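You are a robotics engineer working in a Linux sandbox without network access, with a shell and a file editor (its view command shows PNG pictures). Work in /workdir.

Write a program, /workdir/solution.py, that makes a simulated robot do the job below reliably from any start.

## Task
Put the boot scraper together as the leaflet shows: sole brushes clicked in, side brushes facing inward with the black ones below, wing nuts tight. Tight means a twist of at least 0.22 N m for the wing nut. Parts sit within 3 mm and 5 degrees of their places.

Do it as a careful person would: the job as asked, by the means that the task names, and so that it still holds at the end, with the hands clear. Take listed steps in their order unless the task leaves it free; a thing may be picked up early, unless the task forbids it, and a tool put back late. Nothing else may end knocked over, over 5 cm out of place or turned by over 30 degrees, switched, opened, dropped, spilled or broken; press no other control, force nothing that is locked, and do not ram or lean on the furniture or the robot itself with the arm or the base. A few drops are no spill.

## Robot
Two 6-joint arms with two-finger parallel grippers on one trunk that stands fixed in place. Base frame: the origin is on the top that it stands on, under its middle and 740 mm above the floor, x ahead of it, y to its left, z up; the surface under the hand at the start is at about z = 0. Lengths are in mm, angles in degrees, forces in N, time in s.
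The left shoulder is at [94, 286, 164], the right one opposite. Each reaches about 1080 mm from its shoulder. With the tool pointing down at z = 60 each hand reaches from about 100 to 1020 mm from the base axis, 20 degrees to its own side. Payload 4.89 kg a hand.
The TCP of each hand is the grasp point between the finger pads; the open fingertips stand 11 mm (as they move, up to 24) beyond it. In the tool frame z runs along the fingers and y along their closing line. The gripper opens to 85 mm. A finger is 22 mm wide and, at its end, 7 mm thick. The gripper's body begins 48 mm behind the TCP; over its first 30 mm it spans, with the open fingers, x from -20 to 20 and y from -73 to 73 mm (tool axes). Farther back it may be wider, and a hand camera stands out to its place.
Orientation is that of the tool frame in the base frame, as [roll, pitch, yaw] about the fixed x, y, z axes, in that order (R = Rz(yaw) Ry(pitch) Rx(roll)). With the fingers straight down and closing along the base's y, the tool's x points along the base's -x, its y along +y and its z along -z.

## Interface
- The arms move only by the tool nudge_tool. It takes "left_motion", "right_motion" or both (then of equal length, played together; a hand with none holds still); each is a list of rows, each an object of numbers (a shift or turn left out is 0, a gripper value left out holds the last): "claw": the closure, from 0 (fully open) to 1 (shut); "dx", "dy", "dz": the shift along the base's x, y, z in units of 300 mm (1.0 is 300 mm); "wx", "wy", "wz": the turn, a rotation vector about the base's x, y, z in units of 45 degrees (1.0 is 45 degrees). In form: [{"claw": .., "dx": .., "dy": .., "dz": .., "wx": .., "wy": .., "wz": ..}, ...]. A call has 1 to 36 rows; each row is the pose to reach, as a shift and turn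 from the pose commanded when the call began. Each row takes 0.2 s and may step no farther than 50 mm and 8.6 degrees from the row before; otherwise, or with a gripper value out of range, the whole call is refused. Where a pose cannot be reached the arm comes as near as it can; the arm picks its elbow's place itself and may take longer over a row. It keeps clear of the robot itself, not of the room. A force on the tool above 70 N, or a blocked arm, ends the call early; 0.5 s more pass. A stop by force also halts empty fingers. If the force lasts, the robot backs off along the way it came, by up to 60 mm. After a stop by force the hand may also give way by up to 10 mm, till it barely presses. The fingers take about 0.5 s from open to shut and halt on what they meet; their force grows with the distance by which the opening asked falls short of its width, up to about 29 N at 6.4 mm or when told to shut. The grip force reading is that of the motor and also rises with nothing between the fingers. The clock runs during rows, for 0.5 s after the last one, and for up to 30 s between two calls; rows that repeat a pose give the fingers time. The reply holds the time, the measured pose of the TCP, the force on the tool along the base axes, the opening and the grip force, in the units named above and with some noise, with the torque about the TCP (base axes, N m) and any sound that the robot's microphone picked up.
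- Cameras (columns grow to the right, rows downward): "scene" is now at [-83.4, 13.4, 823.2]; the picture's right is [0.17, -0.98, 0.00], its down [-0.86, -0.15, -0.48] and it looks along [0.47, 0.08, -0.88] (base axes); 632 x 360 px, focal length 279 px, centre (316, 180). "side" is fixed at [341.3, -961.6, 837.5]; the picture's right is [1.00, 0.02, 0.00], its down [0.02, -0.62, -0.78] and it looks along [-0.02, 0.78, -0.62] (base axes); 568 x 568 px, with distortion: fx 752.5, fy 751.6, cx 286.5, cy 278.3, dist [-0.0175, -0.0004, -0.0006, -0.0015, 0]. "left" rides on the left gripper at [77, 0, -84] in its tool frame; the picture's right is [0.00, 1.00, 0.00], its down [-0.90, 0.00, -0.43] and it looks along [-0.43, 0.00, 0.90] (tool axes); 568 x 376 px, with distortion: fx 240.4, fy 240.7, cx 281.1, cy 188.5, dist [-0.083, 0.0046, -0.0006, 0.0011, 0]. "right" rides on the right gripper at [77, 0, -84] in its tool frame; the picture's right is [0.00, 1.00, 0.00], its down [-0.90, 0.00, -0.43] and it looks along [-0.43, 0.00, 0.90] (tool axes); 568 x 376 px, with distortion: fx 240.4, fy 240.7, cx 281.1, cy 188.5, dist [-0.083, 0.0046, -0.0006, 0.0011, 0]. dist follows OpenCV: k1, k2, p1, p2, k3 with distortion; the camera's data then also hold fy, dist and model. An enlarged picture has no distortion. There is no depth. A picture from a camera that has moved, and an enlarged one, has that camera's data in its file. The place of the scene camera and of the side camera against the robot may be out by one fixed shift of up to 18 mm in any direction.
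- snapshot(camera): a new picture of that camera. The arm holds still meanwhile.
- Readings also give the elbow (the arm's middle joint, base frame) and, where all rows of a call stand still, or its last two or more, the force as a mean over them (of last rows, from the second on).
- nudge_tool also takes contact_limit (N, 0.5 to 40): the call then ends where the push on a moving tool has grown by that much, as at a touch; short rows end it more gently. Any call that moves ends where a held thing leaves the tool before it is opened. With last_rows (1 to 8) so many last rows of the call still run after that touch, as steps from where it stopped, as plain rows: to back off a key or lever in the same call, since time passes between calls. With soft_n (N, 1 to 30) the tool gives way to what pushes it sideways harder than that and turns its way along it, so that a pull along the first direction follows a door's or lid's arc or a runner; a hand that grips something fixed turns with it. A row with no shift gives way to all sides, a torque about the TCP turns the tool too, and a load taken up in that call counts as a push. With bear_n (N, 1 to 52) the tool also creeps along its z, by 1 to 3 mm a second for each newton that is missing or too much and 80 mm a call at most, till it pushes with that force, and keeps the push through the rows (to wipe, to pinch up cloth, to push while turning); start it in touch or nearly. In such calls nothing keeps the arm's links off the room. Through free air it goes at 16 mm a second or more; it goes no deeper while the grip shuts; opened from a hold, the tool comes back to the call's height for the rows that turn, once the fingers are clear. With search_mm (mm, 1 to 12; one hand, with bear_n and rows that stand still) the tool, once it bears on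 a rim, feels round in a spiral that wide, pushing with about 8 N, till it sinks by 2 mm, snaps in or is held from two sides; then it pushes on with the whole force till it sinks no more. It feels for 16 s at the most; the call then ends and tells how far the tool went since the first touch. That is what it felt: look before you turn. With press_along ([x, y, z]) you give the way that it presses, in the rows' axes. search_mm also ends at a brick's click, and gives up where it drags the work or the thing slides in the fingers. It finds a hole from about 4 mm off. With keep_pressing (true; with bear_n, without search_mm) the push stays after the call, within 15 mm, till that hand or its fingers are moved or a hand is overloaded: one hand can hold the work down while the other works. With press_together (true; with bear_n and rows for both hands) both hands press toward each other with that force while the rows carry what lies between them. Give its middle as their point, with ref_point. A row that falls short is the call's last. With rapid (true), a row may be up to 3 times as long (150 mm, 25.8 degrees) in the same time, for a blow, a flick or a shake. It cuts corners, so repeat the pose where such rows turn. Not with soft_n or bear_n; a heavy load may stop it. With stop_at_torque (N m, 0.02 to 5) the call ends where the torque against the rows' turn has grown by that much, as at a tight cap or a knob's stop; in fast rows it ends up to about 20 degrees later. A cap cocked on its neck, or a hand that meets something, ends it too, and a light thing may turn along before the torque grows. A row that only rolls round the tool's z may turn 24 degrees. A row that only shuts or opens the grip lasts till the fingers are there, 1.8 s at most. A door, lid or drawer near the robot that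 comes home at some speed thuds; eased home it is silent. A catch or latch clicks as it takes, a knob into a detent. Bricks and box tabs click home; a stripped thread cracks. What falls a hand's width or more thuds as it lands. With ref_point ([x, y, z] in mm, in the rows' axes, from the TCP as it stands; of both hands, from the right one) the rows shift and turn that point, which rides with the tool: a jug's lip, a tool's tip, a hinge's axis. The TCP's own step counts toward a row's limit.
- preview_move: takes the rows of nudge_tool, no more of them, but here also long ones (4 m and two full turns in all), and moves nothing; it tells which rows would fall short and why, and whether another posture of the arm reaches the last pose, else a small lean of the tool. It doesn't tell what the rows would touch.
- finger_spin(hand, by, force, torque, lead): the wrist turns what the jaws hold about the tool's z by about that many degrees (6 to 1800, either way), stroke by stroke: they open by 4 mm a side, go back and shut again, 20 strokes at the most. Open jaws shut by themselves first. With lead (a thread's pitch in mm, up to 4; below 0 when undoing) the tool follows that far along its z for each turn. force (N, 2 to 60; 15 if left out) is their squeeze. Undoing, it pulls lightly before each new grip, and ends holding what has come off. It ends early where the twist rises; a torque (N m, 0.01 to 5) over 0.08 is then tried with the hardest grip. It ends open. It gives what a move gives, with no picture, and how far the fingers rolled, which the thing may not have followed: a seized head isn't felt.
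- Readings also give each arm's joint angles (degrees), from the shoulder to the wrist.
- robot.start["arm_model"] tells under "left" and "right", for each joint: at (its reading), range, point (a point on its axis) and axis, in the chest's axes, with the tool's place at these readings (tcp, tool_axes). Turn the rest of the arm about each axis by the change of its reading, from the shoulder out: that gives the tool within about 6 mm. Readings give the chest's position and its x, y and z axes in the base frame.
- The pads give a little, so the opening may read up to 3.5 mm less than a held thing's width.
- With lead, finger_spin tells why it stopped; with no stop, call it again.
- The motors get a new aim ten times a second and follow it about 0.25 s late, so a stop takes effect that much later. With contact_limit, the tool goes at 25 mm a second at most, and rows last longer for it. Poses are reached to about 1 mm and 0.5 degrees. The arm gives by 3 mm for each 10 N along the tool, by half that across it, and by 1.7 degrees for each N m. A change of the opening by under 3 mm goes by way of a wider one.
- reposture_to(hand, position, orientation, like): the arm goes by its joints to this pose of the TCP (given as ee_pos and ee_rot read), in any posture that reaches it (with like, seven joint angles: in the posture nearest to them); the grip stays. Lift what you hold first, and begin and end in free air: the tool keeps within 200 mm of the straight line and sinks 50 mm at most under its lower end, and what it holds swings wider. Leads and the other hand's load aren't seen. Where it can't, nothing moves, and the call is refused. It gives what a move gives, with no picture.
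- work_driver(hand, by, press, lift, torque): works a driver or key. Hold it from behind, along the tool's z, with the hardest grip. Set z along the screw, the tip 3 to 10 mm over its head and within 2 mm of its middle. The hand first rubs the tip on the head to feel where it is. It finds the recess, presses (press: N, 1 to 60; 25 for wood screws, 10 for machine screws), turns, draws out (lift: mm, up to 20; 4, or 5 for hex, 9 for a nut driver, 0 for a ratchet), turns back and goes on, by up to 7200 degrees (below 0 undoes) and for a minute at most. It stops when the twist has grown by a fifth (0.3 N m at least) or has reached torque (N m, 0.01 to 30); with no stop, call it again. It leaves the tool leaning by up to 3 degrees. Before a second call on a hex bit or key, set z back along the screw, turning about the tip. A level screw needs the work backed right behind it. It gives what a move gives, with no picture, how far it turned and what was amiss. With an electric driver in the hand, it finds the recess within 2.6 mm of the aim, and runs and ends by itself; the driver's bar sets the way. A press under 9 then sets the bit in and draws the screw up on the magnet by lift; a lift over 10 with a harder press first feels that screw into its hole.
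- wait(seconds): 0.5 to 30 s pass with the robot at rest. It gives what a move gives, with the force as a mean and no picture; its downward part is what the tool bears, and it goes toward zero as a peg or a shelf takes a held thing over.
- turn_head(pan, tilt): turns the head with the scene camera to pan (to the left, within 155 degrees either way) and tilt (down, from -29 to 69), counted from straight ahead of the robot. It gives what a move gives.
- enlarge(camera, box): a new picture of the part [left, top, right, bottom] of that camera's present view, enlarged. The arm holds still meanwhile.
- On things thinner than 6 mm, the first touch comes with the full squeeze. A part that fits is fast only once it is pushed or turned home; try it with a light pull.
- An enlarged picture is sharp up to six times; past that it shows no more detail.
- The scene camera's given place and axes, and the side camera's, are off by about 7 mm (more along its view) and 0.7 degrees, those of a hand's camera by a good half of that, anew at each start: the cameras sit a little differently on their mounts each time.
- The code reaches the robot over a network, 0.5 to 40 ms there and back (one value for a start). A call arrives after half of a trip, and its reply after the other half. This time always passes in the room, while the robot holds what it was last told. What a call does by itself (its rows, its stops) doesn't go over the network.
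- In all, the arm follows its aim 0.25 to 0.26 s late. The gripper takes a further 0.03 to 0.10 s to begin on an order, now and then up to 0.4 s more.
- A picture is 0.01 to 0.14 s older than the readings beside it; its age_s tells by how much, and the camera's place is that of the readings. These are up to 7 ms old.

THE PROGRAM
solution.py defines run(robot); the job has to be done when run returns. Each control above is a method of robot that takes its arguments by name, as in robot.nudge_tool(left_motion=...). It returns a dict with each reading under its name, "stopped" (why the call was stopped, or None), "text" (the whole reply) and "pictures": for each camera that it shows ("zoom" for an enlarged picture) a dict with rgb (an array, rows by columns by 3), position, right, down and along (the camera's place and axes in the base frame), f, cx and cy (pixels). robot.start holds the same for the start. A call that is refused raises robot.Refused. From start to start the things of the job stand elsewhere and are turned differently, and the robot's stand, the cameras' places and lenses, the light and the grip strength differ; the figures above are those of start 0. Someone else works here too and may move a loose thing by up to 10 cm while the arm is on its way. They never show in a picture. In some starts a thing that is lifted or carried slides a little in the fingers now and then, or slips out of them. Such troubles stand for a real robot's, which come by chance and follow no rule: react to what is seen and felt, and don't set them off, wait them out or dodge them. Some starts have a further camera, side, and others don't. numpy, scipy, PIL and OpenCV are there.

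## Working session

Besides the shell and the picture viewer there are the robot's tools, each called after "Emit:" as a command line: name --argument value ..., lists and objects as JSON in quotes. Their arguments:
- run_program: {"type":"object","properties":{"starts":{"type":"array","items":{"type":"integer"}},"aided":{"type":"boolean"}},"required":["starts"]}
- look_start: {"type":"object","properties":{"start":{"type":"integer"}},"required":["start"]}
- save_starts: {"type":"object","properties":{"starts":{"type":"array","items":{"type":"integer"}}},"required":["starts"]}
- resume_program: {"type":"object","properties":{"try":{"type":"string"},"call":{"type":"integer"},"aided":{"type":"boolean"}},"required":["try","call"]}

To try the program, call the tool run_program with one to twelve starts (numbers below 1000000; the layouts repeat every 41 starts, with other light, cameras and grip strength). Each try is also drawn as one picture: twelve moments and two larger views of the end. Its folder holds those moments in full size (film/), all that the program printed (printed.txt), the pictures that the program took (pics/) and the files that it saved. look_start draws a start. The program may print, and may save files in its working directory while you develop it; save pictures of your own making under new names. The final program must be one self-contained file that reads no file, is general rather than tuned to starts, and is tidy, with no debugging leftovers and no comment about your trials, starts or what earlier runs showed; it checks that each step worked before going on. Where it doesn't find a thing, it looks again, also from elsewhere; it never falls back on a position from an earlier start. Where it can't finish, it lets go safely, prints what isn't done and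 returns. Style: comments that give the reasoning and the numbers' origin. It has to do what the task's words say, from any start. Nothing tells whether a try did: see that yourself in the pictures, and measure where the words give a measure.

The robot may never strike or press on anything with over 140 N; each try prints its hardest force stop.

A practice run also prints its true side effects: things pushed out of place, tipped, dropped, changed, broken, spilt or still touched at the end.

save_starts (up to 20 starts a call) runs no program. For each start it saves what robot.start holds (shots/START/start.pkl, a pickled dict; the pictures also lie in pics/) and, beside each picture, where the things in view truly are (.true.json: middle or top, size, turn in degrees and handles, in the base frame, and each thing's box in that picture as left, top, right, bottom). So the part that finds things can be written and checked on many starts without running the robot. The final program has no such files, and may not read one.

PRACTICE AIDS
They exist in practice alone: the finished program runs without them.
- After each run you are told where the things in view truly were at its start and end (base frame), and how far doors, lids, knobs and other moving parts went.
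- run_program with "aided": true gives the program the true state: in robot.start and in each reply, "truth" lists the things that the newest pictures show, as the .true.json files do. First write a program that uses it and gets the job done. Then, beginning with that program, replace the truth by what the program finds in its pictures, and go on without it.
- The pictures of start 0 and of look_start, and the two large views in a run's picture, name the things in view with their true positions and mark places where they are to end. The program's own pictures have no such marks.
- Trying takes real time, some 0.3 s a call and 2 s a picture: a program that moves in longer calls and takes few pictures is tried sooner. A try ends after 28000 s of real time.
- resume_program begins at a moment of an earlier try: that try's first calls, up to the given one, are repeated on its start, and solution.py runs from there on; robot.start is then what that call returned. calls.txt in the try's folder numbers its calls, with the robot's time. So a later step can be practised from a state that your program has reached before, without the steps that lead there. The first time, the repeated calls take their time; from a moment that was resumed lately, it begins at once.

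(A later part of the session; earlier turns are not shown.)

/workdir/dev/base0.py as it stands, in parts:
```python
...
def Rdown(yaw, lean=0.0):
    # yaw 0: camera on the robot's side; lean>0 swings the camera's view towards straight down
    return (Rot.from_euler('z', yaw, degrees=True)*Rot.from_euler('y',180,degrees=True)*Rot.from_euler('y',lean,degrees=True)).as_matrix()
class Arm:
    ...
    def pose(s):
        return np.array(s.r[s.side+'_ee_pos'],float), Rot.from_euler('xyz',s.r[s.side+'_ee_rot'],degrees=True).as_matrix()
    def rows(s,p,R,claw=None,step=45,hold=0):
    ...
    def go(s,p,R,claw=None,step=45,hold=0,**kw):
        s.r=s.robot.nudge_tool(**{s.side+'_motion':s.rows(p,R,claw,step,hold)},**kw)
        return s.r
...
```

```bash
cd /workdir; cut -c1-330 runs/006_start0/printed.txt | head -48; tail -2 runs/006_start0/calls.txt
```

```text
touch 85 9.6 [429.0, -170.5, 11.0] [-179.8, -0.1, 180.0] F [0.2, -0.3, 0.0] M [-0.01, 0.0, 0.0] w 85.2 0.3 ["stopped in row 11 (right hand): the force on the tool changed by as much as was asked; the commanded pose now lies on the row's line, as far along as the tool got"]
touch 60 15.0 [430.1, -170.4, 19.0] [-179.8, -0.1, 180.0] F [-0.8, 0.0, 0.6] M [-0.02, -0.02, 0.02] w 59.9 0.1 ["stopped in row 7 (right hand): the force on the tool changed by as much as was asked; the commanded pose now lies on the row's line, as far along as the tool got"]
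touch 36 20.6 [429.6, -170.9, 23.0] [179.7, 0.0, -180.0] F [0.2, 0.4, -0.4] M [-0.03, -0.01, 0.0] w 36.2 0.2 ["stopped in row 5 (right hand): the force on the tool changed by as much as was asked; the commanded pose now lies on the row's line, as far along as the tool got"]
touch 18 25.6 [429.0, -169.4, 24.3] [179.8, -0.1, 180.0] F [-0.2, 0.7, 0.5] M [-0.02, -0.01, 0.0] w 18.0 0.0 ["stopped in row 5 (right hand): the force on the tool changed by as much as was asked; the commanded pose now lies on the row's line, as far along as the tool got"]
touch 0 30.4 [430.2, -170.2, 24.0] [179.7, 0.0, 180.0] F [0.3, -0.5, -0.4] M [-0.03, -0.03, 0.03] w 0.0 22.0 ["stopped in row 4 (right hand): the force on the tool changed by as much as was asked; the commanded pose now lies on the row's line, as far along as the tool got"]
at 39.7 [235.5, -224.2, 26.6] [180.0, 0.0, -169.0] F [1.0, -0.6, 0.7] M [0.02, 0.0, 0.0] w 50.5 0.0 []
shut 40.9 [235.3, -224.4, 26.6] [-179.9, 0.0, -169.0] F [-0.8, -0.7, 0.3] M [0.0, 0.0, -0.01] w 36.0 28.8 []
up 42.2 [235.2, -224.2, 149.3] [-179.9, -0.1, -169.1] F [0.2, -0.1, -1.3] M [0.02, 0.01, 0.01] w 36.0 28.2 []
over 49.0 [284.0, 94.2, 50.0] [179.7, 0.0, 179.6] F [-0.5, -0.8, -0.5] M [-0.01, 0.01, 0.02] w 36.0 28.6 []
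   truth {'name': 'sole brush', 'centre': [284.0, 94.0, 41.0], 'yaw': -90.0, 'tilt': 0, 'foot_top_z': [23.0, 60.0]}
dn 50.2 [284.1, 93.7, 48.0] [179.7, 0.0, 179.6] F [0.2, -0.7, -0.5] M [-0.02, -0.01, 0.0] w 36.0 29.1 []
dn 51.3 [284.0, 93.9, 46.8] [179.7, 0.0, 179.6] F [-0.8, 0.2, -0.6] M [0.0, -0.02, -0.04] w 36.0 28.4 []
dn 52.5 [284.0, 93.1, 45.1] [179.7, 0.2, 179.7] F [-1.4, 1.2, 2.1] M [0.02, -0.13, 0.07] w 36.0 28.8 []
dn 53.6 [283.7, 92.9, 44.0] [179.7, 0.4, 179.6] F [-1.4, 1.3, 3.4] M [-0.01, -0.17, 0.05] w 36.0 29.3 []
dn 54.7 [283.6, 92.9, 42.4] [179.7, 0.2, 179.6] F [-3.8, -0.5, 4.1] M [0.0, -0.16, 0.01] w 36.0 28.6 []
dn 55.8 [283.6, 93.0, 42.2] [179.7, 0.2, 179.6] F [-5.0, -1.2, 6.5] M [-0.03, -0.08, -0.01] w 36.0 28.6 []
dn 56.9 [283.5, 93.1, 42.1] [179.7, 0.1, 179.6] F [-5.0, -1.5, 7.7] M [-0.04, -0.02, 0.01] w 36.0 28.3 []
dn 58.1 [283.5, 93.2, 42.0] [179.8, -0.1, 179.7] F [-7.6, -2.9, 11.3] M [-0.07, 0.04, 0.02] w 36.0 28.7 []
dn 59.2 [283.7, 93.2, 41.8] [179.8, -0.2, 179.7] F [-8.7, -4.3, 15.7] M [-0.11, 0.14, 0.09] w 36.0 28.4 []
dn 60.3 [283.4, 92.9, 38.7] [179.7, -0.3, 179.6] F [-5.5, 0.6, 12.1] M [-0.07, 0.23, -0.02] w 36.0 29.0 ['heard: snap']
dn 61.4 [283.3, 92.9, 38.6] [179.6, -0.2, 179.6] F [-5.9, 0.3, 15.8] M [-0.07, 0.18, 0.08] w 36.0 28.3 []
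dn 62.6 [283.4, 93.0, 38.2] [179.8, -0.1, 179.6] F [-5.8, -3.8, 17.8] M [-0.1, 0.13, 0.03] w 36.0 28.7 []
dn 63.7 [284.1, 92.9, 36.1] [179.8, 0.0, 179.6] F [-5.1, -4.4, 18.6] M [-0.14, 0.08, 0.0] w 36.0 28.6 []
dn 64.8 [284.1, 93.0, 36.0] [180.0, -0.1, 179.6] F [-6.0, -7.0, 21.4] M [-0.19, 0.11, 0.02] w 36.0 28.7 []
dn 65.9 [284.1, 92.9, 36.0] [180.0, -0.1, 179.6] F [-7.0, -5.4, 27.1] M [-0.27, 0.11, -0.03] w 36.0 28.8 []
dn 67.0 [284.1, 92.9, 36.0] [180.0, -0.1, 179.6] F [-7.5, -5.5, 29.4] M [-0.3, 0.14, 0.02] w 36.0 29.0 []
   truth {'name': 'sole brush', 'centre': [283.0, 93.0, 31.0], 'yaw': -90.0, 'tilt': 0, 'foot_top_z': [13.0, 49.0]}
open 69.4 [284.1, 92.9, 36.0] [180.0, 0.0, 179.6] F [0.9, -0.5, -0.2] M [0.01, -0.01, 0.03] w 41.9 0.0 ['heard: pop']
   truth {'name': 'sole brush', 'centre': [283.0, 93.0, 31.0], 'yaw': -90.0, 'tilt': 0, 'foot_top_z': [13.0, 49.0]}
at 79.4 [418.1, 242.6, 41.7] [-179.6, -0.2, -93.6] F [-0.2, 0.0, -0.3] M [-0.01, 0.01, 0.01] w 30.0 0.1 []
shut 80.7 [418.2, 242.6, 41.8] [-179.6, -0.2, -93.7] F [1.1, -0.6, 0.1] M [0.03, -0.01, -0.05] w 12.1 28.9 []
up 82.0 [416.6, 241.0, 150.7] [-179.6, -0.3, -93.6] F [0.4, 0.5, -1.8] M [0.0, 0.02, 0.03] w 12.1 29.0 []
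over 87.1 [181.7, 125.0, 78.6] [179.7, 0.1, -90.0] F [0.3, 0.0, -1.5] M [0.02, -0.03, 0.02] w 12.1 29.0 []
   truth {'name': 'scraper bar', 'centre': [181.0, 125.0, 58.0], 'yaw': -90.0, 'tilt': 0, 'foot_top_z': [36.0, 79.0]}
dn 88.3 [181.3, 126.1, 76.0] [179.7, 0.1, -90.0] F [-0.3, -0.6, -1.7] M [-0.01, 0.01, 0.01] w 12.1 28.9 []
dn 89.4 [182.3, 126.1, 72.5] [179.7, 0.1, -90.0] F [1.3, -1.5, -1.5] M [0.01, 0.05, 0.0] w 12.1 28.6 []
dn 90.5 [182.6, 126.2, 70.8] [179.7, 0.6, -89.9] F [0.0, 1.4, 3.0] M [0.28, -0.03, 0.01] w 12.1 28.3 []
dn 91.6 [182.2, 125.5, 68.6] [179.7, 0.4, -90.0] F [-0.3, -1.3, 2.9] M [0.19, -0.01, -0.05] w 12.1 28.3 []
dn 92.8 [182.2, 125.9, 66.2] [179.7, 0.4, -90.0] F [0.2, -1.6, 3.3] M [0.24, -0.05, 0.01] w 12.1 29.1 []
dn 93.9 [181.9, 126.0, 63.4] [179.7, 0.3, -90.0] F [0.7, -2.8, 2.8] M [0.18, -0.06, 0.06] w 12.1 28.7 []
dn 95.0 [181.9, 126.2, 63.3] [179.7, 0.2, -90.0] F [0.3, -4.1, 11.5] M [0.03, 0.0, -0.02] w 12.1 29.2 []
dn 96.1 [181.8, 126.2, 63.3] [179.9, 0.2, -90.0] F [1.3, -2.6, 15.9] M [-0.07, -0.06, -0.03] w 12.1 28.8 []
   truth {'name': 'scraper bar', 'centre': [182.0, 126.0, 43.0], 'yaw': -90.0, 'tilt': 8, 'foot_top_z': [13.0, 73.0]}
open 98.1 [181.7, 126.1, 63.3] [179.9, 0.2, -90.0] F [0.4, -0.9, -0.1] M [-0.02, 0.01, -0.03] w 25.9 0.1 []
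   truth {'name': 'scraper bar', 'centre': [182.0, 126.0, 43.0], 'yaw': -90.0, 'tilt': 8, 'foot_top_z': [13.0, 73.0]}
92 99.4 s nudge_tool
93 99.5 s snapshot
```

```bash
cd /workdir; cat dev/base0.py > solution.py; cat >> solution.py <<'E'
def run(robot):
    L=Arm(robot,'left'); A=Arm(robot,'right')
    L.go([400,480,400],Rdown(0)); A.r=L.r
    A.go([300,50,200],Rdown(0),hold=2)
    def step(rows,tag):
        A.r=robot.nudge_tool(right_motion=[dict(zip(('dx','dy','dz','wx','wy','wz'),[float(v) for v in np.array(r)/[300,300,300,45,45,45]])) for r in rows])
        cmd[:]+=rows[-1]
        p,R=A.pose(); m=np.r_[p-p0,Rot.from_matrix(R@R0.T).as_rotvec(degrees=True)]
        print(tag,'cmd',np.round(cmd,2).tolist(),'err',np.round(m-cmd,2).tolist())
    p0,R0=A.pose(); cmd=np.zeros(6)
    E=np.eye(6)
    for ax,s in ((0,.4),(1,.4),(5,.15)):
        for sg,n in ((1,5),(-1,7),(1,2)):
            for i in range(n): step([E[ax]*s*sg],'ax%d'%ax)
    for i in range(3): step([E[0]*0],'still')
    for i in range(5): step([-E[2]*4],'down')
    for i in range(3): step([E[2]*4],'up')
    for k in range(3):
        step([E[2]*10,E[2]*5,E[2]*0],'redo')
    rng=np.random.default_rng(0)
    for k in range(4):
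        step([rng.normal(size=6)*[8,8,8,1,1,1]],'rand')
        d=np.array([1,1,1,.3,.3,.3])
        step([d*2,-d*1.6,d*1.2,-d*.8,d*.4,d*0],'dither')
E
```

```text
(no output)
```

Emit:
run_program --starts '[0]' --aided true

```text
start 0: the program ran to its end; ended at 55 s after 66 calls; force stops 0; side effects: none; picture: runs/007_start0/film.png
truly, at the start (base frame, mm): scraper base middle [263.0, 124.0, 50.0], turned -90.0 degrees; scraper bar middle [418.0, 242.0, 21.0], turned -94.0 degrees; stiff side brush middle [271.0, 364.0, 13.0], turned -34.0 degrees; soft side brush middle [521.0, 453.0, 13.0], turned 170.0 degrees; stiff side brush middle [297.0, -140.0, 13.0], turned 91.0 degrees; soft side brush middle [255.0, -59.0, 13.0], turned -86.0 degrees; spacer sleeve middle [456.0, 175.0, 14.0], turned 67.0 degrees; spacer sleeve middle [394.0, 345.0, 14.0], turned 56.0 degrees; spacer sleeve middle [420.0, -71.0, 14.0], turned 32.0 degrees; spacer sleeve middle [368.0, -279.0, 14.0], turned -115.0 degrees; sole brush middle [307.0, 525.0, 18.0], turned -136.0 degrees; sole brush middle [236.0, -225.0, 18.0], turned -79.0 degrees; wing nut middle [425.0, 405.0, 10.0], turned 134.0 degrees; wing nut middle [441.0, 511.0, 10.0], turned 24.0 degrees; wing nut middle [442.0, 101.0, 10.0], turned 128.0 degrees; wing nut middle [547.0, -215.0, 10.0], turned 149.0 degrees
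truly, at the end (base frame, mm): scraper base middle [263.0, 124.0, 50.0], turned -90.0 degrees; scraper bar middle [418.0, 242.0, 21.0], turned -94.0 degrees; stiff side brush middle [271.0, 364.0, 13.0], turned -34.0 degrees; soft side brush middle [521.0, 453.0, 13.0], turned 170.0 degrees; stiff side brush middle [297.0, -140.0, 13.0], turned 91.0 degrees; soft side brush middle [255.0, -59.0, 13.0], turned -86.0 degrees; spacer sleeve middle [456.0, 175.0, 14.0], turned 67.0 degrees; spacer sleeve middle [394.0, 345.0, 14.0], turned 56.0 degrees; spacer sleeve middle [420.0, -71.0, 14.0], turned 32.0 degrees; spacer sleeve middle [368.0, -279.0, 14.0], turned -115.0 degrees; sole brush middle [307.0, 525.0, 18.0], turned -136.0 degrees; sole brush middle [236.0, -225.0, 18.0], turned -79.0 degrees; wing nut middle [425.0, 405.0, 10.0], turned 134.0 degrees; wing nut middle [441.0, 511.0, 10.0], turned 24.0 degrees; wing nut middle [442.0, 101.0, 10.0], turned 128.0 degrees; wing nut middle [547.0, -215.0, 10.0], turned 149.0 degrees
6, 2.4, -5.2, -0.0, -0.0, -0.1]
ax5 cmd [0.0, 0.0, 0.0, 0.0, 0.0, 0.45] err [-0.3, 1.3, -5.2, -0.0, -0.0, 0.05]
ax5 cmd [0.0, 0.0, 0.0, 0.0, 0.0, 0.3] err [-0.3, 1.3, -5.2, -0.0, -0.0, 0.2]
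ax5 cmd [0.0, 0.0, 0.0, 0.0, 0.0, 0.15] err [0.7, 1.5, -4.1, 0.0, 0.0, -0.15]
ax5 cmd [0.0, 0.0, 0.0, 0.0, 0.0, -0.0] err [0.7, 1.4, -5.4, 0.0, 0.0, 0.0]
ax5 cmd [0.0, 0.0, 0.0, 0.0, 0.0, -0.15] err [0.7, 1.4, -5.3, 0.0, 0.0, 0.15]
ax5 cmd [0.0, 0.0, 0.0, 0.0, 0.0, -0.3] err [0.8, 1.4, -5.3, 0.0, 0.0, 0.3]
ax5 cmd [0.0, 0.0, 0.0, 0.0, 0.0, -0.15] err [0.7, 1.4, -5.3, 0.0, 0.0, 0.15]
ax5 cmd [0.0, 0.0, 0.0, 0.0, 0.0, -0.0] err [-0.0, 0.3, -5.4, 0.0, 0.0, 0.0]
still cmd [0.0, 0.0, 0.0, 0.0, 0.0, -0.0] err [0.1, 0.6, -5.5, 0.0, 0.0, 0.0]
still cmd [0.0, 0.0, 0.0, 0.0, 0.0, -0.0] err [0.1, 0.6, -5.5, 0.0, 0.0, 0.0]
still cmd [0.0, 0.0, 0.0, 0.0, 0.0, -0.0] err [0.1, 0.6, -5.5, 0.0, 0.0, 0.0]
down cmd [0.0, 0.0, -4.0, 0.0, 0.0, -0.0] err [0.3, 0.7, -5.2, 0.0, 0.0, 0.0]
down cmd [0.0, 0.0, -8.0, 0.0, 0.0, -0.0] err [1.2, 0.9, -4.6, 0.0, 0.0, 0.0]
down cmd [0.0, 0.0, -12.0, 0.0, 0.0, -0.0] err [1.4, 1.2, -5.6, 0.0, 0.0, 0.0]
down cmd [0.0, 0.0, -16.0, 0.0, 0.0, -0.0] err [-0.1, 0.7, -5.6, 0.0, 0.0, 0.0]
down cmd [0.0, 0.0, -20.0, 0.0, 0.0, -0.0] err [0.5, -0.3, -5.5, 0.0, 0.0, 0.0]
up cmd [0.0, 0.0, -16.0, 0.0, 0.0, -0.0] err [0.3, 0.7, -4.9, 0.0, 0.0, 0.0]
up cmd [0.0, 0.0, -12.0, 0.0, 0.0, -0.0] err [1.0, 0.9, -5.4, 0.0, 0.0, 0.0]
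up cmd [0.0, 0.0, -8.0, 0.0, 0.0, -0.0] err [0.4, 2.0, -4.8, 0.0, -0.1, 0.0]
redo cmd [0.0, 0.0, -8.0, 0.0, 0.0, -0.0] err [-0.0, 2.7, -4.8, 0.0, 0.0, 0.0]
redo cmd [0.0, 0.0, -8.0, 0.0, 0.0, -0.0] err [0.4, 1.6, -5.7, 0.0, 0.0, 0.0]
redo cmd [0.0, 0.0, -8.0, 0.0, 0.0, -0.0] err [1.6, 1.8, -5.7, 0.0, 0.0, 0.0]
rand cmd [1.01, -1.06, -2.88, 0.1, -0.54, 0.36] err [0.79, 1.66, -5.52, -0.0, 0.04, 0.14]
dither cmd [1.01, -1.06, -2.88, 0.1, -0.54, 0.36] err [0.59, 1.66, -5.62, -0.1, -0.06, 0.04]
rand cmd [11.44, 6.52, -8.51, -1.16, -1.16, 0.4] err [1.46, 2.08, -5.89, 0.16, -0.04, -0.01]
dither cmd [11.44, 6.52, -8.51, -1.16, -1.16, 0.4] err [2.16, 1.48, -4.89, 0.07, -0.14, -0.02]
rand cmd [-7.16, 4.77, -18.47, -1.89, -1.7, 0.09] err [2.16, 1.43, -5.23, -0.01, -0.29, -0.22]
dither cmd [-7.16, 4.77, -18.47, -1.89, -1.7, 0.09] err [-0.14, 1.03, -5.93, 0.1, 0.1, 0.19]
rand cmd [-3.87, 13.11, -19.5, -0.53, -2.37, 0.44] err [-0.63, 1.39, -5.9, -0.17, -0.03, -0.25]
dither cmd [-3.87, 13.11, -19.5, -0.53, -2.37, 0.44] err [1.07, 1.29, -5.9, -0.07, -0.13, -0.15]
```

```bash
cd /workdir; head -14 runs/007_start0/printed.txt
```

```text
ax0 cmd [0.4, 0.0, 0.0, 0.0, 0.0, 0.0] err [-0.7, 1.0, -1.5, 0.0, 0.0, 0.0]
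ax0 cmd [0.8, 0.0, 0.0, 0.0, 0.0, 0.0] err [-1.0, 0.9, -2.9, 0.0, 0.0, 0.0]
ax0 cmd [1.2, 0.0, 0.0, 0.0, 0.0, 0.0] err [0.5, 1.2, -3.5, 0.0, 0.0, 0.0]
ax0 cmd [1.6, 0.0, 0.0, 0.0, 0.0, 0.0] err [0.0, 1.2, -3.4, 0.0, 0.0, 0.0]
ax0 cmd [2.0, 0.0, 0.0, 0.0, 0.0, 0.0] err [0.4, 1.5, -3.4, 0.0, 0.0, 0.0]
ax0 cmd [1.6, 0.0, 0.0, 0.0, 0.0, 0.0] err [0.7, 1.5, -3.5, 0.0, 0.0, 0.0]
ax0 cmd [1.2, 0.0, 0.0, 0.0, 0.0, 0.0] err [1.1, 1.4, -4.6, 0.0, 0.0, 0.0]
ax0 cmd [0.8, 0.0, 0.0, 0.0, 0.0, 0.0] err [0.4, 1.3, -4.6, 0.0, 0.0, 0.0]
ax0 cmd [0.4, 0.0, 0.0, 0.0, 0.0, 0.0] err [0.9, 1.3, -4.6, 0.0, 0.0, 0.0]
ax0 cmd [0.0, 0.0, 0.0, 0.0, 0.0, 0.0] err [1.3, 1.3, -4.6, 0.0, 0.0, 0.0]
ax0 cmd [-0.4, 0.0, 0.0, 0.0, 0.0, 0.0] err [1.7, 1.3, -5.6, 0.0, 0.0, 0.0]
ax0 cmd [-0.8, 0.0, 0.0, 0.0, 0.0, 0.0] err [1.9, 2.2, -4.5, 0.0, 0.0, 0.0]
ax0 cmd [-0.4, 0.0, 0.0, 0.0, 0.0, 0.0] err [1.5, 2.2, -4.6, 0.0, 0.0, 0.0]
ax0 cmd [0.0, 0.0, 0.0, 0.0, 0.0, 0.0] err [1.4, 1.4, -4.8, 0.0, 0.0, 0.0]
```

```bash
cd /workdir; cat dev/base0.py > solution.py; cat >> solution.py <<'E'
def run(robot):
    L=Arm(robot,'left'); A=Arm(robot,'right')
    L.go([400,480,400],Rdown(0)); A.r=L.r
    A.go([300,50,300],Rdown(20),hold=2)
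    out=open('log.txt','w')
    def step(rows,tag,**kw):
        t=A.r['time_s']
        A.r=robot.nudge_tool(right_motion=[dict(zip(('dx','dy','dz','wx','wy','wz'),[float(v) for v in np.array(r)/[300,300,300,45,45,45]])) for r in rows],**kw)
        cmd[:]+=rows[-1]
        p,R=A.pose(); m=np.r_[p-p0,Rot.from_matrix(R@R0.T).as_rotvec(degrees=True)]
        print(tag,'%.1f'%(A.r['time_s']-t),'c',' '.join('%.2f'%v for v in cmd),'| m',' '.join('%.1f'%v for v in m),A.r['stopped'] or '',file=out)
    p0,R0=A.pose(); cmd=np.zeros(6); print(p0,file=out)
    E=np.eye(6)
    for i in range(4): step([E[0]*0]*2,'still')
    step([E[2]*.3*(k%2) for k in range(1,15)],'many')
    for i in range(8): step([E[0]*.01],'tiny')
    for i in range(14): step([E[0]*.2],'x.2')
    for i in range(10): step([E[5]*.1],'rz.1')
    for i in range(8): step([E[3]*.1],'rx.1')
    for i in range(4): step([E[0]*0]*1,'bear',bear_n=2)
    for i in range(6): step([-E[2]*2],'cl',contact_limit=3)
    for i in range(6): step([-E[2]*2],'soft',soft_n=3)
    for i in range(5): step([E[0]*.3],'bearx',bear_n=1,press_along=[0,0,1])
    out.close()
E
```

```text
(no output)
```

Emit:
run_program --starts '[0]' --aided true

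```text
start 0: the program ran to its end; ended at 55 s after 68 calls; force stops 0; side effects: none; picture: runs/008_start0/film.png
truly, at the start (base frame, mm): scraper base middle [263.0, 124.0, 50.0], turned -90.0 degrees; scraper bar middle [418.0, 242.0, 21.0], turned -94.0 degrees; stiff side brush middle [271.0, 364.0, 13.0], turned -34.0 degrees; soft side brush middle [521.0, 453.0, 13.0], turned 170.0 degrees; stiff side brush middle [297.0, -140.0, 13.0], turned 91.0 degrees; soft side brush middle [255.0, -59.0, 13.0], turned -86.0 degrees; spacer sleeve middle [456.0, 175.0, 14.0], turned 67.0 degrees; spacer sleeve middle [394.0, 345.0, 14.0], turned 56.0 degrees; spacer sleeve middle [420.0, -71.0, 14.0], turned 32.0 degrees; spacer sleeve middle [368.0, -279.0, 14.0], turned -115.0 degrees; sole brush middle [307.0, 525.0, 18.0], turned -136.0 degrees; sole brush middle [236.0, -225.0, 18.0], turned -79.0 degrees; wing nut middle [425.0, 405.0, 10.0], turned 134.0 degrees; wing nut middle [441.0, 511.0, 10.0], turned 24.0 degrees; wing nut middle [442.0, 101.0, 10.0], turned 128.0 degrees; wing nut middle [547.0, -215.0, 10.0], turned 149.0 degrees
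truly, at the end (base frame, mm): scraper base middle [263.0, 124.0, 50.0], turned -90.0 degrees; scraper bar middle [418.0, 242.0, 21.0], turned -94.0 degrees; stiff side brush middle [271.0, 364.0, 13.0], turned -34.0 degrees; soft side brush middle [521.0, 453.0, 13.0], turned 170.0 degrees; stiff side brush middle [297.0, -140.0, 13.0], turned 91.0 degrees; soft side brush middle [255.0, -59.0, 13.0], turned -86.0 degrees; spacer sleeve middle [456.0, 175.0, 14.0], turned 67.0 degrees; spacer sleeve middle [394.0, 345.0, 14.0], turned 56.0 degrees; spacer sleeve middle [420.0, -71.0, 14.0], turned 32.0 degrees; spacer sleeve middle [368.0, -279.0, 14.0], turned -115.0 degrees; sole brush middle [307.0, 525.0, 18.0], turned -136.0 degrees; sole brush middle [236.0, -225.0, 18.0], turned -79.0 degrees; wing nut middle [425.0, 405.0, 10.0], turned 134.0 degrees; wing nut middle [441.0, 511.0, 10.0], turned 24.0 degrees; wing nut middle [442.0, 101.0, 10.0], turned 128.0 degrees; wing nut middle [547.0, -215.0, 10.0], turned 149.0 degrees
```

```bash
cd /workdir; cut -c1-200 runs/008_start0/log.txt
```

```text
[299.8  49.1 304.2]
still 0.9 c 0.00 0.00 0.00 0.00 0.00 0.00 | m 0.1 0.0 0.0 0.0 0.0 0.0 
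still 0.9 c 0.00 0.00 0.00 0.00 0.00 0.00 | m 0.1 0.0 0.0 0.0 0.0 0.0 
still 1.0 c 0.00 0.00 0.00 0.00 0.00 0.00 | m 0.1 0.0 0.0 0.0 0.0 0.0 
still 0.9 c 0.00 0.00 0.00 0.00 0.00 0.00 | m 0.1 0.0 0.0 0.0 0.0 0.0 
many 3.3 c 0.00 0.00 0.00 0.00 0.00 0.00 | m 0.3 -0.1 -3.4 0.1 -0.1 -0.0 
tiny 0.7 c 0.01 0.00 0.00 0.00 0.00 0.00 | m 0.3 0.0 -3.6 0.0 0.0 0.0 
tiny 0.8 c 0.02 0.00 0.00 0.00 0.00 0.00 | m 0.3 0.0 -3.6 0.0 0.0 0.0 
tiny 0.7 c 0.03 0.00 0.00 0.00 0.00 0.00 | m 0.3 0.0 -3.6 0.0 0.0 0.0 
tiny 0.7 c 0.04 0.00 0.00 0.00 0.00 0.00 | m 0.3 0.0 -3.6 0.0 0.0 0.0 
tiny 0.7 c 0.05 0.00 0.00 0.00 0.00 0.00 | m 0.3 0.0 -3.6 0.0 0.0 0.0 
tiny 0.8 c 0.06 0.00 0.00 0.00 0.00 0.00 | m 0.3 0.0 -3.6 0.0 0.0 0.0 
tiny 0.7 c 0.07 0.00 0.00 0.00 0.00 0.00 | m 0.2 0.0 -3.6 0.0 0.0 0.0 
tiny 0.7 c 0.08 0.00 0.00 0.00 0.00 0.00 | m 0.3 0.0 -3.6 0.0 0.0 0.0 
x.2 0.7 c 0.28 0.00 0.00 0.00 0.00 0.00 | m 0.3 0.0 -3.6 0.0 0.0 0.0 
x.2 0.8 c 0.48 0.00 0.00 0.00 0.00 0.00 | m 0.1 1.2 -3.6 0.0 0.0 0.0 
x.2 0.7 c 0.68 0.00 0.00 0.00 0.00 0.00 | m 0.2 0.0 -3.7 0.1 0.0 -0.0 
x.2 0.7 c 0.88 0.00 0.00 0.00 0.00 0.00 | m 1.4 0.0 -3.7 0.0 0.0 0.0 
x.2 0.7 c 1.08 0.00 0.00 0.00 0.00 0.00 | m 1.4 -0.1 -3.6 0.0 0.0 0.0 
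x.2 0.8 c 1.28 0.00 0.00 0.00 0.00 0.00 | m 1.4 0.0 -3.6 0.0 0.0 0.0 
x.2 0.7 c 1.48 0.00 0.00 0.00 0.00 0.00 | m 1.4 0.0 -3.6 0.0 0.0 0.0 
x.2 0.7 c 1.68 0.00 0.00 0.00 0.00 0.00 | m 2.3 0.2 -3.7 0.0 0.0 0.0 
x.2 0.7 c 1.88 0.00 0.00 0.00 0.00 0.00 | m 2.3 0.2 -3.6 0.0 0.0 0.0 
x.2 0.7 c 2.08 0.00 0.00 0.00 0.00 0.00 | m 3.1 0.4 -4.5 0.0 0.0 0.0 
x.2 0.8 c 2.28 0.00 0.00 0.00 0.00 0.00 | m 2.8 0.4 -4.1 0.0 0.0 0.0 
x.2 0.7 c 2.48 0.00 0.00 0.00 0.00 0.00 | m 2.8 0.4 -4.1 0.0 0.0 0.0 
x.2 0.7 c 2.68 0.00 0.00 0.00 0.00 0.00 | m 3.0 0.5 -5.2 0.0 0.0 0.0 
x.2 0.7 c 2.88 0.00 0.00 0.00 0.00 0.00 | m 3.0 0.5 -5.1 0.0 0.0 0.0 
rz.1 0.8 c 2.88 0.00 0.00 0.00 0.00 0.10 | m 4.0 0.7 -4.3 0.0 0.0 0.0 
rz.1 0.7 c 2.88 0.00 0.00 0.00 0.00 0.20 | m 2.8 0.3 -4.2 0.0 -0.1 0.0 
rz.1 0.7 c 2.88 0.00 0.00 0.00 0.00 0.30 | m 2.8 0.3 -4.3 0.0 0.0 0.0 
rz.1 0.7 c 2.88 0.00 0.00 0.00 0.00 0.40 | m 2.6 1.2 -4.3 -0.0 -0.0 0.5 
rz.1 0.8 c 2.88 0.00 0.00 0.00 0.00 0.50 | m 2.7 1.0 -4.1 -0.0 -0.0 0.5 
rz.1 0.7 c 2.88 0.00 0.00 0.00 0.00 0.60 | m 2.7 1.0 -4.2 -0.0 -0.0 0.5 
rz.1 0.7 c 2.88 0.00 0.00 0.00 0.00 0.70 | m 2.7 1.0 -4.2 -0.0 -0.0 0.5 
rz.1 0.7 c 2.88 0.00 0.00 0.00 0.00 0.80 | m 2.7 1.0 -4.2 -0.0 -0.0 0.5 
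rz.1 0.7 c 2.88 0.00 0.00 0.00 0.00 0.90 | m 2.7 1.0 -4.2 -0.0 -0.0 1.0 
rz.1 0.8 c 2.88 0.00 0.00 0.00 0.00 1.00 | m 2.7 1.0 -4.2 -0.0 -0.0 1.0 
rx.1 0.7 c 2.88 0.00 0.00 0.10 0.00 1.00 | m 3.5 0.5 -4.3 0.1 0.0 1.0 
rx.1 0.7 c 2.88 0.00 0.00 0.20 0.00 1.00 | m 3.5 0.6 -4.4 -0.0 -0.0 1.0 
rx.1 0.7 c 2.88 0.00 0.00 0.30 0.00 1.00 | m 3.4 0.5 -4.3 0.5 0.1 1.0 
rx.1 0.8 c 2.88 0.00 0.00 0.40 0.00 1.00 | m 2.6 0.3 -4.5 0.5 0.1 1.0 
rx.1 0.7 c 2.88 0.00 0.00 0.50 0.00 1.00 | m 2.6 0.3 -4.5 0.5 0.1 1.0 
rx.1 0.7 c 2.88 0.00 0.00 0.60 0.00 1.00 | m 2.6 0.3 -4.5 0.5 0.1 1.0 
rx.1 0.8 c 2.88 0.00 0.00 0.70 0.00 1.00 | m 3.6 0.5 -4.2 0.5 0.1 1.0 
rx.1 0.7 c 2.88 0.00 0.00 0.80 0.00 1.00 | m 3.5 0.3 -4.3 1.0 0.2 1.0 
bear 0.7 c 2.88 0.00 0.00 0.80 0.00 1.00 | m 3.4 0.3 -5.3 1.0 0.2 1.0 
bear 0.7 c 2.88 0.00 0.00 0.80 0.00 1.00 | m 3.3 0.1 -6.6 1.0 0.2 1.0 
bear 0.7 c 2.88 0.00 0.00 0.80 0.00 1.00 | m 3.3 0.1 -6.5 1.0 0.2 1.0 
bear 0.8 c 2.88 0.00 0.00 0.80 0.00 1.00 | m 3.3 0.2 -7.4 1.0 0.2 1.0 
cl 0.7 c 2.88 0.00 -2.00 0.80 0.00 1.00 | m 3.8 0.5 -9.5 1.0 0.2 1.0 
cl 0.7 c 2.88 0.00 -4.00 0.80 0.00 1.00 | m 3.6 0.3 -10.5 1.0 0.2 1.0 
cl 0.7 c 2.88 0.00 -6.00 0.80 0.00 1.00 | m 3.6 0.5 -12.9 1.0 0.2 1.0 
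cl 0.8 c 2.88 0.00 -8.00 0.80 0.00 1.00 | m 2.8 -0.9 -15.3 1.0 0.2 1.0 
cl 0.7 c 2.88 0.00 -10.00 0.80 0.00 1.00 | m 2.8 -0.7 -17.8 1.0 0.2 1.0 
cl 0.7 c 2.88 0.00 -12.00 0.80 0.00 1.00 | m 2.7 0.4 -19.4 1.0 0.2 1.0 
soft 0.7 c 2.88 0.00 -14.00 0.80 0.00 1.00 | m 2.4 0.1 -22.0 1.0 0.2 1.0 
soft 0.8 c 2.88 0.00 -16.00 0.80 0.00 1.00 | m 2.8 0.3 -23.4 1.0 0.2 1.0 
soft 0.7 c 2.88 0.00 -18.00 0.80 0.00 1.00 | m 2.7 0.1 -25.7 1.0 0.2 1.0 
soft 0.7 c 2.88 0.00 -20.00 0.80 0.00 1.00 | m 2.4 0.1 -27.0 1.0 0.2 1.0 
soft 0.7 c 2.88 0.00 -22.00 0.80 0.00 1.00 | m 2.7 0.3 -29.3 1.0 0.2 1.0 
soft 0.7 c 2.88 0.00 -24.00 0.80 0.00 1.00 | m 2.9 0.2 -32.0 1.0 0.2 1.0 
bearx 0.8 c 3.18 0.00 -24.00 0.80 0.00 1.00 | m 2.9 0.2 -31.8 1.0 0.2 1.0 
bearx 0.7 c 3.48 0.00 -24.00 0.80 0.00 1.00 | m 2.6 0.2 -30.7 1.0 0.2 1.0 
bearx 0.7 c 3.78 0.00 -24.00 0.80 0.00 1.00 | m 3.6 0.4 -30.7 1.0 0.2 1.0 
bearx 0.7 c 4.08 0.00 -24.00 0.80 0.00 1.00 | m 3.9 -0.3 -30.0 1.0 0.2 1.0 
bearx 0.8 c 4.38 0.00 -24.00 0.80 0.00 1.00 | m 3.8 -0.1 -30.2 1.0 0.2 1.0 
```

```bash
cd /workdir; cat > dev/base1.py <<'E'
import numpy as np, time, json, pickle, cv2
from scipy.spatial.transform import Rotation as Rot
def Rdown(yaw, lean=0.0):
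    return (Rot.from_euler('z', yaw, degrees=True)*Rot.from_euler('y',180+lean,degrees=True)).as_matrix()
def Rz(a): return Rot.from_euler('z',a,degrees=True).as_matrix()
def rv(R): return Rot.from_matrix(R).as_rotvec(degrees=True)
def mat(w): return Rot.from_rotvec(w,degrees=True).as_matrix()
def cl(w): return float(1-w/85)
def tip(w): return 11+57.15*(np.cos(np.arcsin((w/2-5.75)/57.15))-0.766)
OUT=open('log.txt','w',buffering=1)
class Arm:
    def __init__(s, robot, side):
        s.robot=robot; s.side=side; s.r=robot.start; s.cmd=s.pose()
    def pose(s):
        return np.array(s.r[s.side+'_ee_pos'],float), Rot.from_euler('xyz',s.r[s.side+'_ee_rot'],degrees=True).as_matrix()
    def send(s,steps,claw=None,**kw):
        rows=[dict(zip(('dx','dy','dz','wx','wy','wz'),[float(v) for v in np.array(r)/[300,300,300,45,45,45]]),**({} if claw is None else {'claw':claw})) for r in steps]
        s.r=s.robot.nudge_tool(**{s.side+'_motion':rows},**kw)
        e=np.array(steps[-1],float)
        s.cmd=(s.cmd[0]+e[:3],mat(e[3:])@s.cmd[1])
        if s.r['stopped'] or kw: s.cmd=s.pose()
        return s.r
    def go(s,p,R,claw=None,fine=False,**kw):
        d=np.r_[np.array(p,float)-s.cmd[0],rv(R@s.cmd[1].T)]
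        L=max(np.linalg.norm(d[:3]),np.linalg.norm(d[3:])*45/8,1e-6)
        left=[0]; st=1.0 if fine else 45
        while left[-1]+st<L: left.append(left[-1]+st); st=min(45,st*1.5)
        return s.send([d*(1-l/L) for l in left[::-1]],claw,**kw)
    def exact(s,p,R,claw=None,tol=.55):
        s.go(p,R,claw,fine=True)
        for i in range(8):
            q,S=s.pose(); e=np.r_[p-q,rv(R@S.T)]; et=np.r_[S.T@e[:3],S.T@e[3:]]
            if np.abs(et[:2]).max()<tol and abs(et[2])<1.1 and np.abs(et[3:]).max()<.31: break
            s.send([e*.7])
        print('  exact',i,np.round(et,2),file=OUT)
    def still(s,n=1,claw=None,**kw): return s.send([np.zeros(6)]*n,claw,**kw)
    def up(s,dz,**kw): return s.go(s.cmd[0]+[0,0,dz],s.cmd[1],**kw)
    def b(s,tag=''):
        r=s.r; k=s.side
        print(tag,r['time_s'],r[k+'_ee_pos'],r[k+'_ee_rot'],'F',r[k+'_wrist_force'],'M',r[k+'_moment'],'w',r[k+'_gripper_width'],r[k+'_gripper_force'],[l for l in r['text'].split('\n') if not l.startswith(('left','right','chest','head pan','time_s'))],file=OUT)
    def F(s): return s.r[s.side+'_wrist_force'][2]
    def tr(s,name,near,box=(130,100,430,376)):
        T=s.robot.enlarge(camera=s.side,box=list(box))['truth']
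        t=[t for t in T if t['name']==name]
        if not t: return
        t=min(t,key=lambda t:np.linalg.norm(np.array(t['centre'][:2])-near[:2])); print('   truth',{k:v for k,v in t.items() if k!='size'},file=OUT); return t
C=np.array([262.56,124.32,0]); B=Rz(-90.04)
def pick(A,xy,yaw,z,w,Z=170):
    p=np.r_[xy,z]; R=Rdown(yaw)
    A.go(np.r_[xy,Z],R,claw=cl(w)); A.exact(p,R)
    A.still(claw=1); A.b('shut'); off=A.pose()[1].T@(np.r_[xy,0]-A.pose()[0]); off[1:]=0
    A.up(Z-z); A.b('up')
    return off
E
cat dev/base1.py > solution.py; cat >> solution.py <<'E'
def run(robot):
    L=Arm(robot,'left'); A=Arm(robot,'right')
    L.go([400,480,400],Rdown(0)); A.r=L.r
    off=pick(A,[236,-225],11,28,50)
    P=C+B@[31,21,0]; R=Rdown(-.04); P=P-R@off
    A.go(P+[0,0,150],R); A.exact(P+[0,0,51],R); A.b('over')
    for n,f in ((4,2),(4,4),(4,8),(4,12),(4,16),(4,20),(4,24)):
        A.still(n,bear_n=f); A.b('bear %d'%f)
        if 'snap' in A.r['text']: break
    A.tr('sole brush',P)
    A.still(2); A.b('still')
    for i in range(5): A.up(1); A.b('pull')
    A.up(-4); A.b('back')
    A.still(claw=cl(42)); A.b('open')
    A.up(120); A.tr('sole brush',P)
    off=pick(A,[418,242],86,42,30)
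    R=Rdown(89.96); P=C+B@[0,-81,0]-R@off
    A.go(P+[0,0,190],R); A.exact(P+[0,0,76],R); A.b('over'); A.tr('scraper bar',P)
    for n,f in ((4,1),(4,2),(8,2),(8,3),(8,5),(4,10)):
        A.still(n,bear_n=f); A.b('bear %d'%f)
    A.tr('scraper bar',P)
    A.still(claw=cl(25)); A.b('open')
    A.up(130); A.tr('scraper bar',P)
    for xy,sy in (([420,-71],65),([456,175],-35)):
        off=pick(A,xy,0,15+24.3,34)
        R=Rdown(0); P=C+B@[95,sy,0]-R@off
        A.go(P+[0,0,170],R); A.exact(P+[0,0,100.5+39.3+3],R); A.b('over'); A.tr('spacer sleeve',P)
        for n,f in ((4,2),(8,3),(15,4),(15,4),(8,4)):
            A.still(n,bear_n=f); A.b('bear %d'%f)
        A.tr('spacer sleeve',P)
        A.still(claw=cl(26)); A.b('open')
        A.up(130); A.tr('spacer sleeve',P)
    for name,xy,yaw,to in (('stiff side brush',[297,-140],1,0),('soft side brush',[255,-59],4,178)):
        off=pick(A,xy,yaw,5+20.5,66)
        if to: A.go(A.cmd[0],Rdown(90))
        R=Rdown(180 if to else 0); P=C+B@[95-13.5,15,0]-R@off
        A.go(P+[0,0,170],R); A.exact(P+[0,0,100.5+25.5+3],R); A.b('over'); A.tr(name,P)
        for n,f in ((4,2),(8,3),(15,4),(15,4),(8,4)):
            A.still(n,bear_n=f); A.b('bear %d'%f)
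        A.tr(name,P)
        A.still(claw=cl(64)); A.b('open')
        A.up(110); A.tr(name,P)
E
```

```text
(no output)
```

Emit:
run_program --starts '[0]' --aided true

```text
start 0: the program ran to its end; ended at 174 s after 124 calls; force stops 0; side effects: none; picture: runs/009_start0/film.png
truly, at the start (base frame, mm): scraper base middle [263.0, 124.0, 50.0], turned -90.0 degrees; scraper bar middle [418.0, 242.0, 21.0], turned -94.0 degrees; stiff side brush middle [271.0, 364.0, 13.0], turned -34.0 degrees; soft side brush middle [521.0, 453.0, 13.0], turned 170.0 degrees; stiff side brush middle [297.0, -140.0, 13.0], turned 91.0 degrees; soft side brush middle [255.0, -59.0, 13.0], turned -86.0 degrees; spacer sleeve middle [456.0, 175.0, 14.0], turned 67.0 degrees; spacer sleeve middle [394.0, 345.0, 14.0], turned 56.0 degrees; spacer sleeve middle [420.0, -71.0, 14.0], turned 32.0 degrees; spacer sleeve middle [368.0, -279.0, 14.0], turned -115.0 degrees; sole brush middle [307.0, 525.0, 18.0], turned -136.0 degrees; sole brush middle [236.0, -225.0, 18.0], turned -79.0 degrees; wing nut middle [425.0, 405.0, 10.0], turned 134.0 degrees; wing nut middle [441.0, 511.0, 10.0], turned 24.0 degrees; wing nut middle [442.0, 101.0, 10.0], turned 128.0 degrees; wing nut middle [547.0, -215.0, 10.0], turned 149.0 degrees
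truly, at the end (base frame, mm): scraper base middle [263.0, 124.0, 50.0], turned -90.0 degrees; scraper bar middle [182.0, 124.0, 34.0], turned -90.0 degrees; stiff side brush middle [271.0, 364.0, 13.0], turned -34.0 degrees; soft side brush middle [521.0, 453.0, 13.0], turned 170.0 degrees; stiff side brush middle [278.0, 43.0, 54.0], turned 90.0 degrees; soft side brush middle [278.0, 43.0, 80.0], turned 90.0 degrees; spacer sleeve middle [227.0, 29.0, 27.0], turned 67.0 degrees; spacer sleeve middle [394.0, 345.0, 14.0], turned 56.0 degrees; spacer sleeve middle [327.0, 30.0, 27.0], turned 18.0 degrees; spacer sleeve middle [368.0, -279.0, 14.0], turned -115.0 degrees; sole brush middle [307.0, 525.0, 18.0], turned -136.0 degrees; sole brush middle [283.0, 93.0, 32.0], turned -90.0 degrees; wing nut middle [425.0, 405.0, 10.0], turned 134.0 degrees; wing nut middle [441.0, 511.0, 10.0], turned 24.0 degrees; wing nut middle [442.0, 101.0, 10.0], turned 128.0 degrees; wing nut middle [547.0, -215.0, 10.0], turned 149.0 degrees
```

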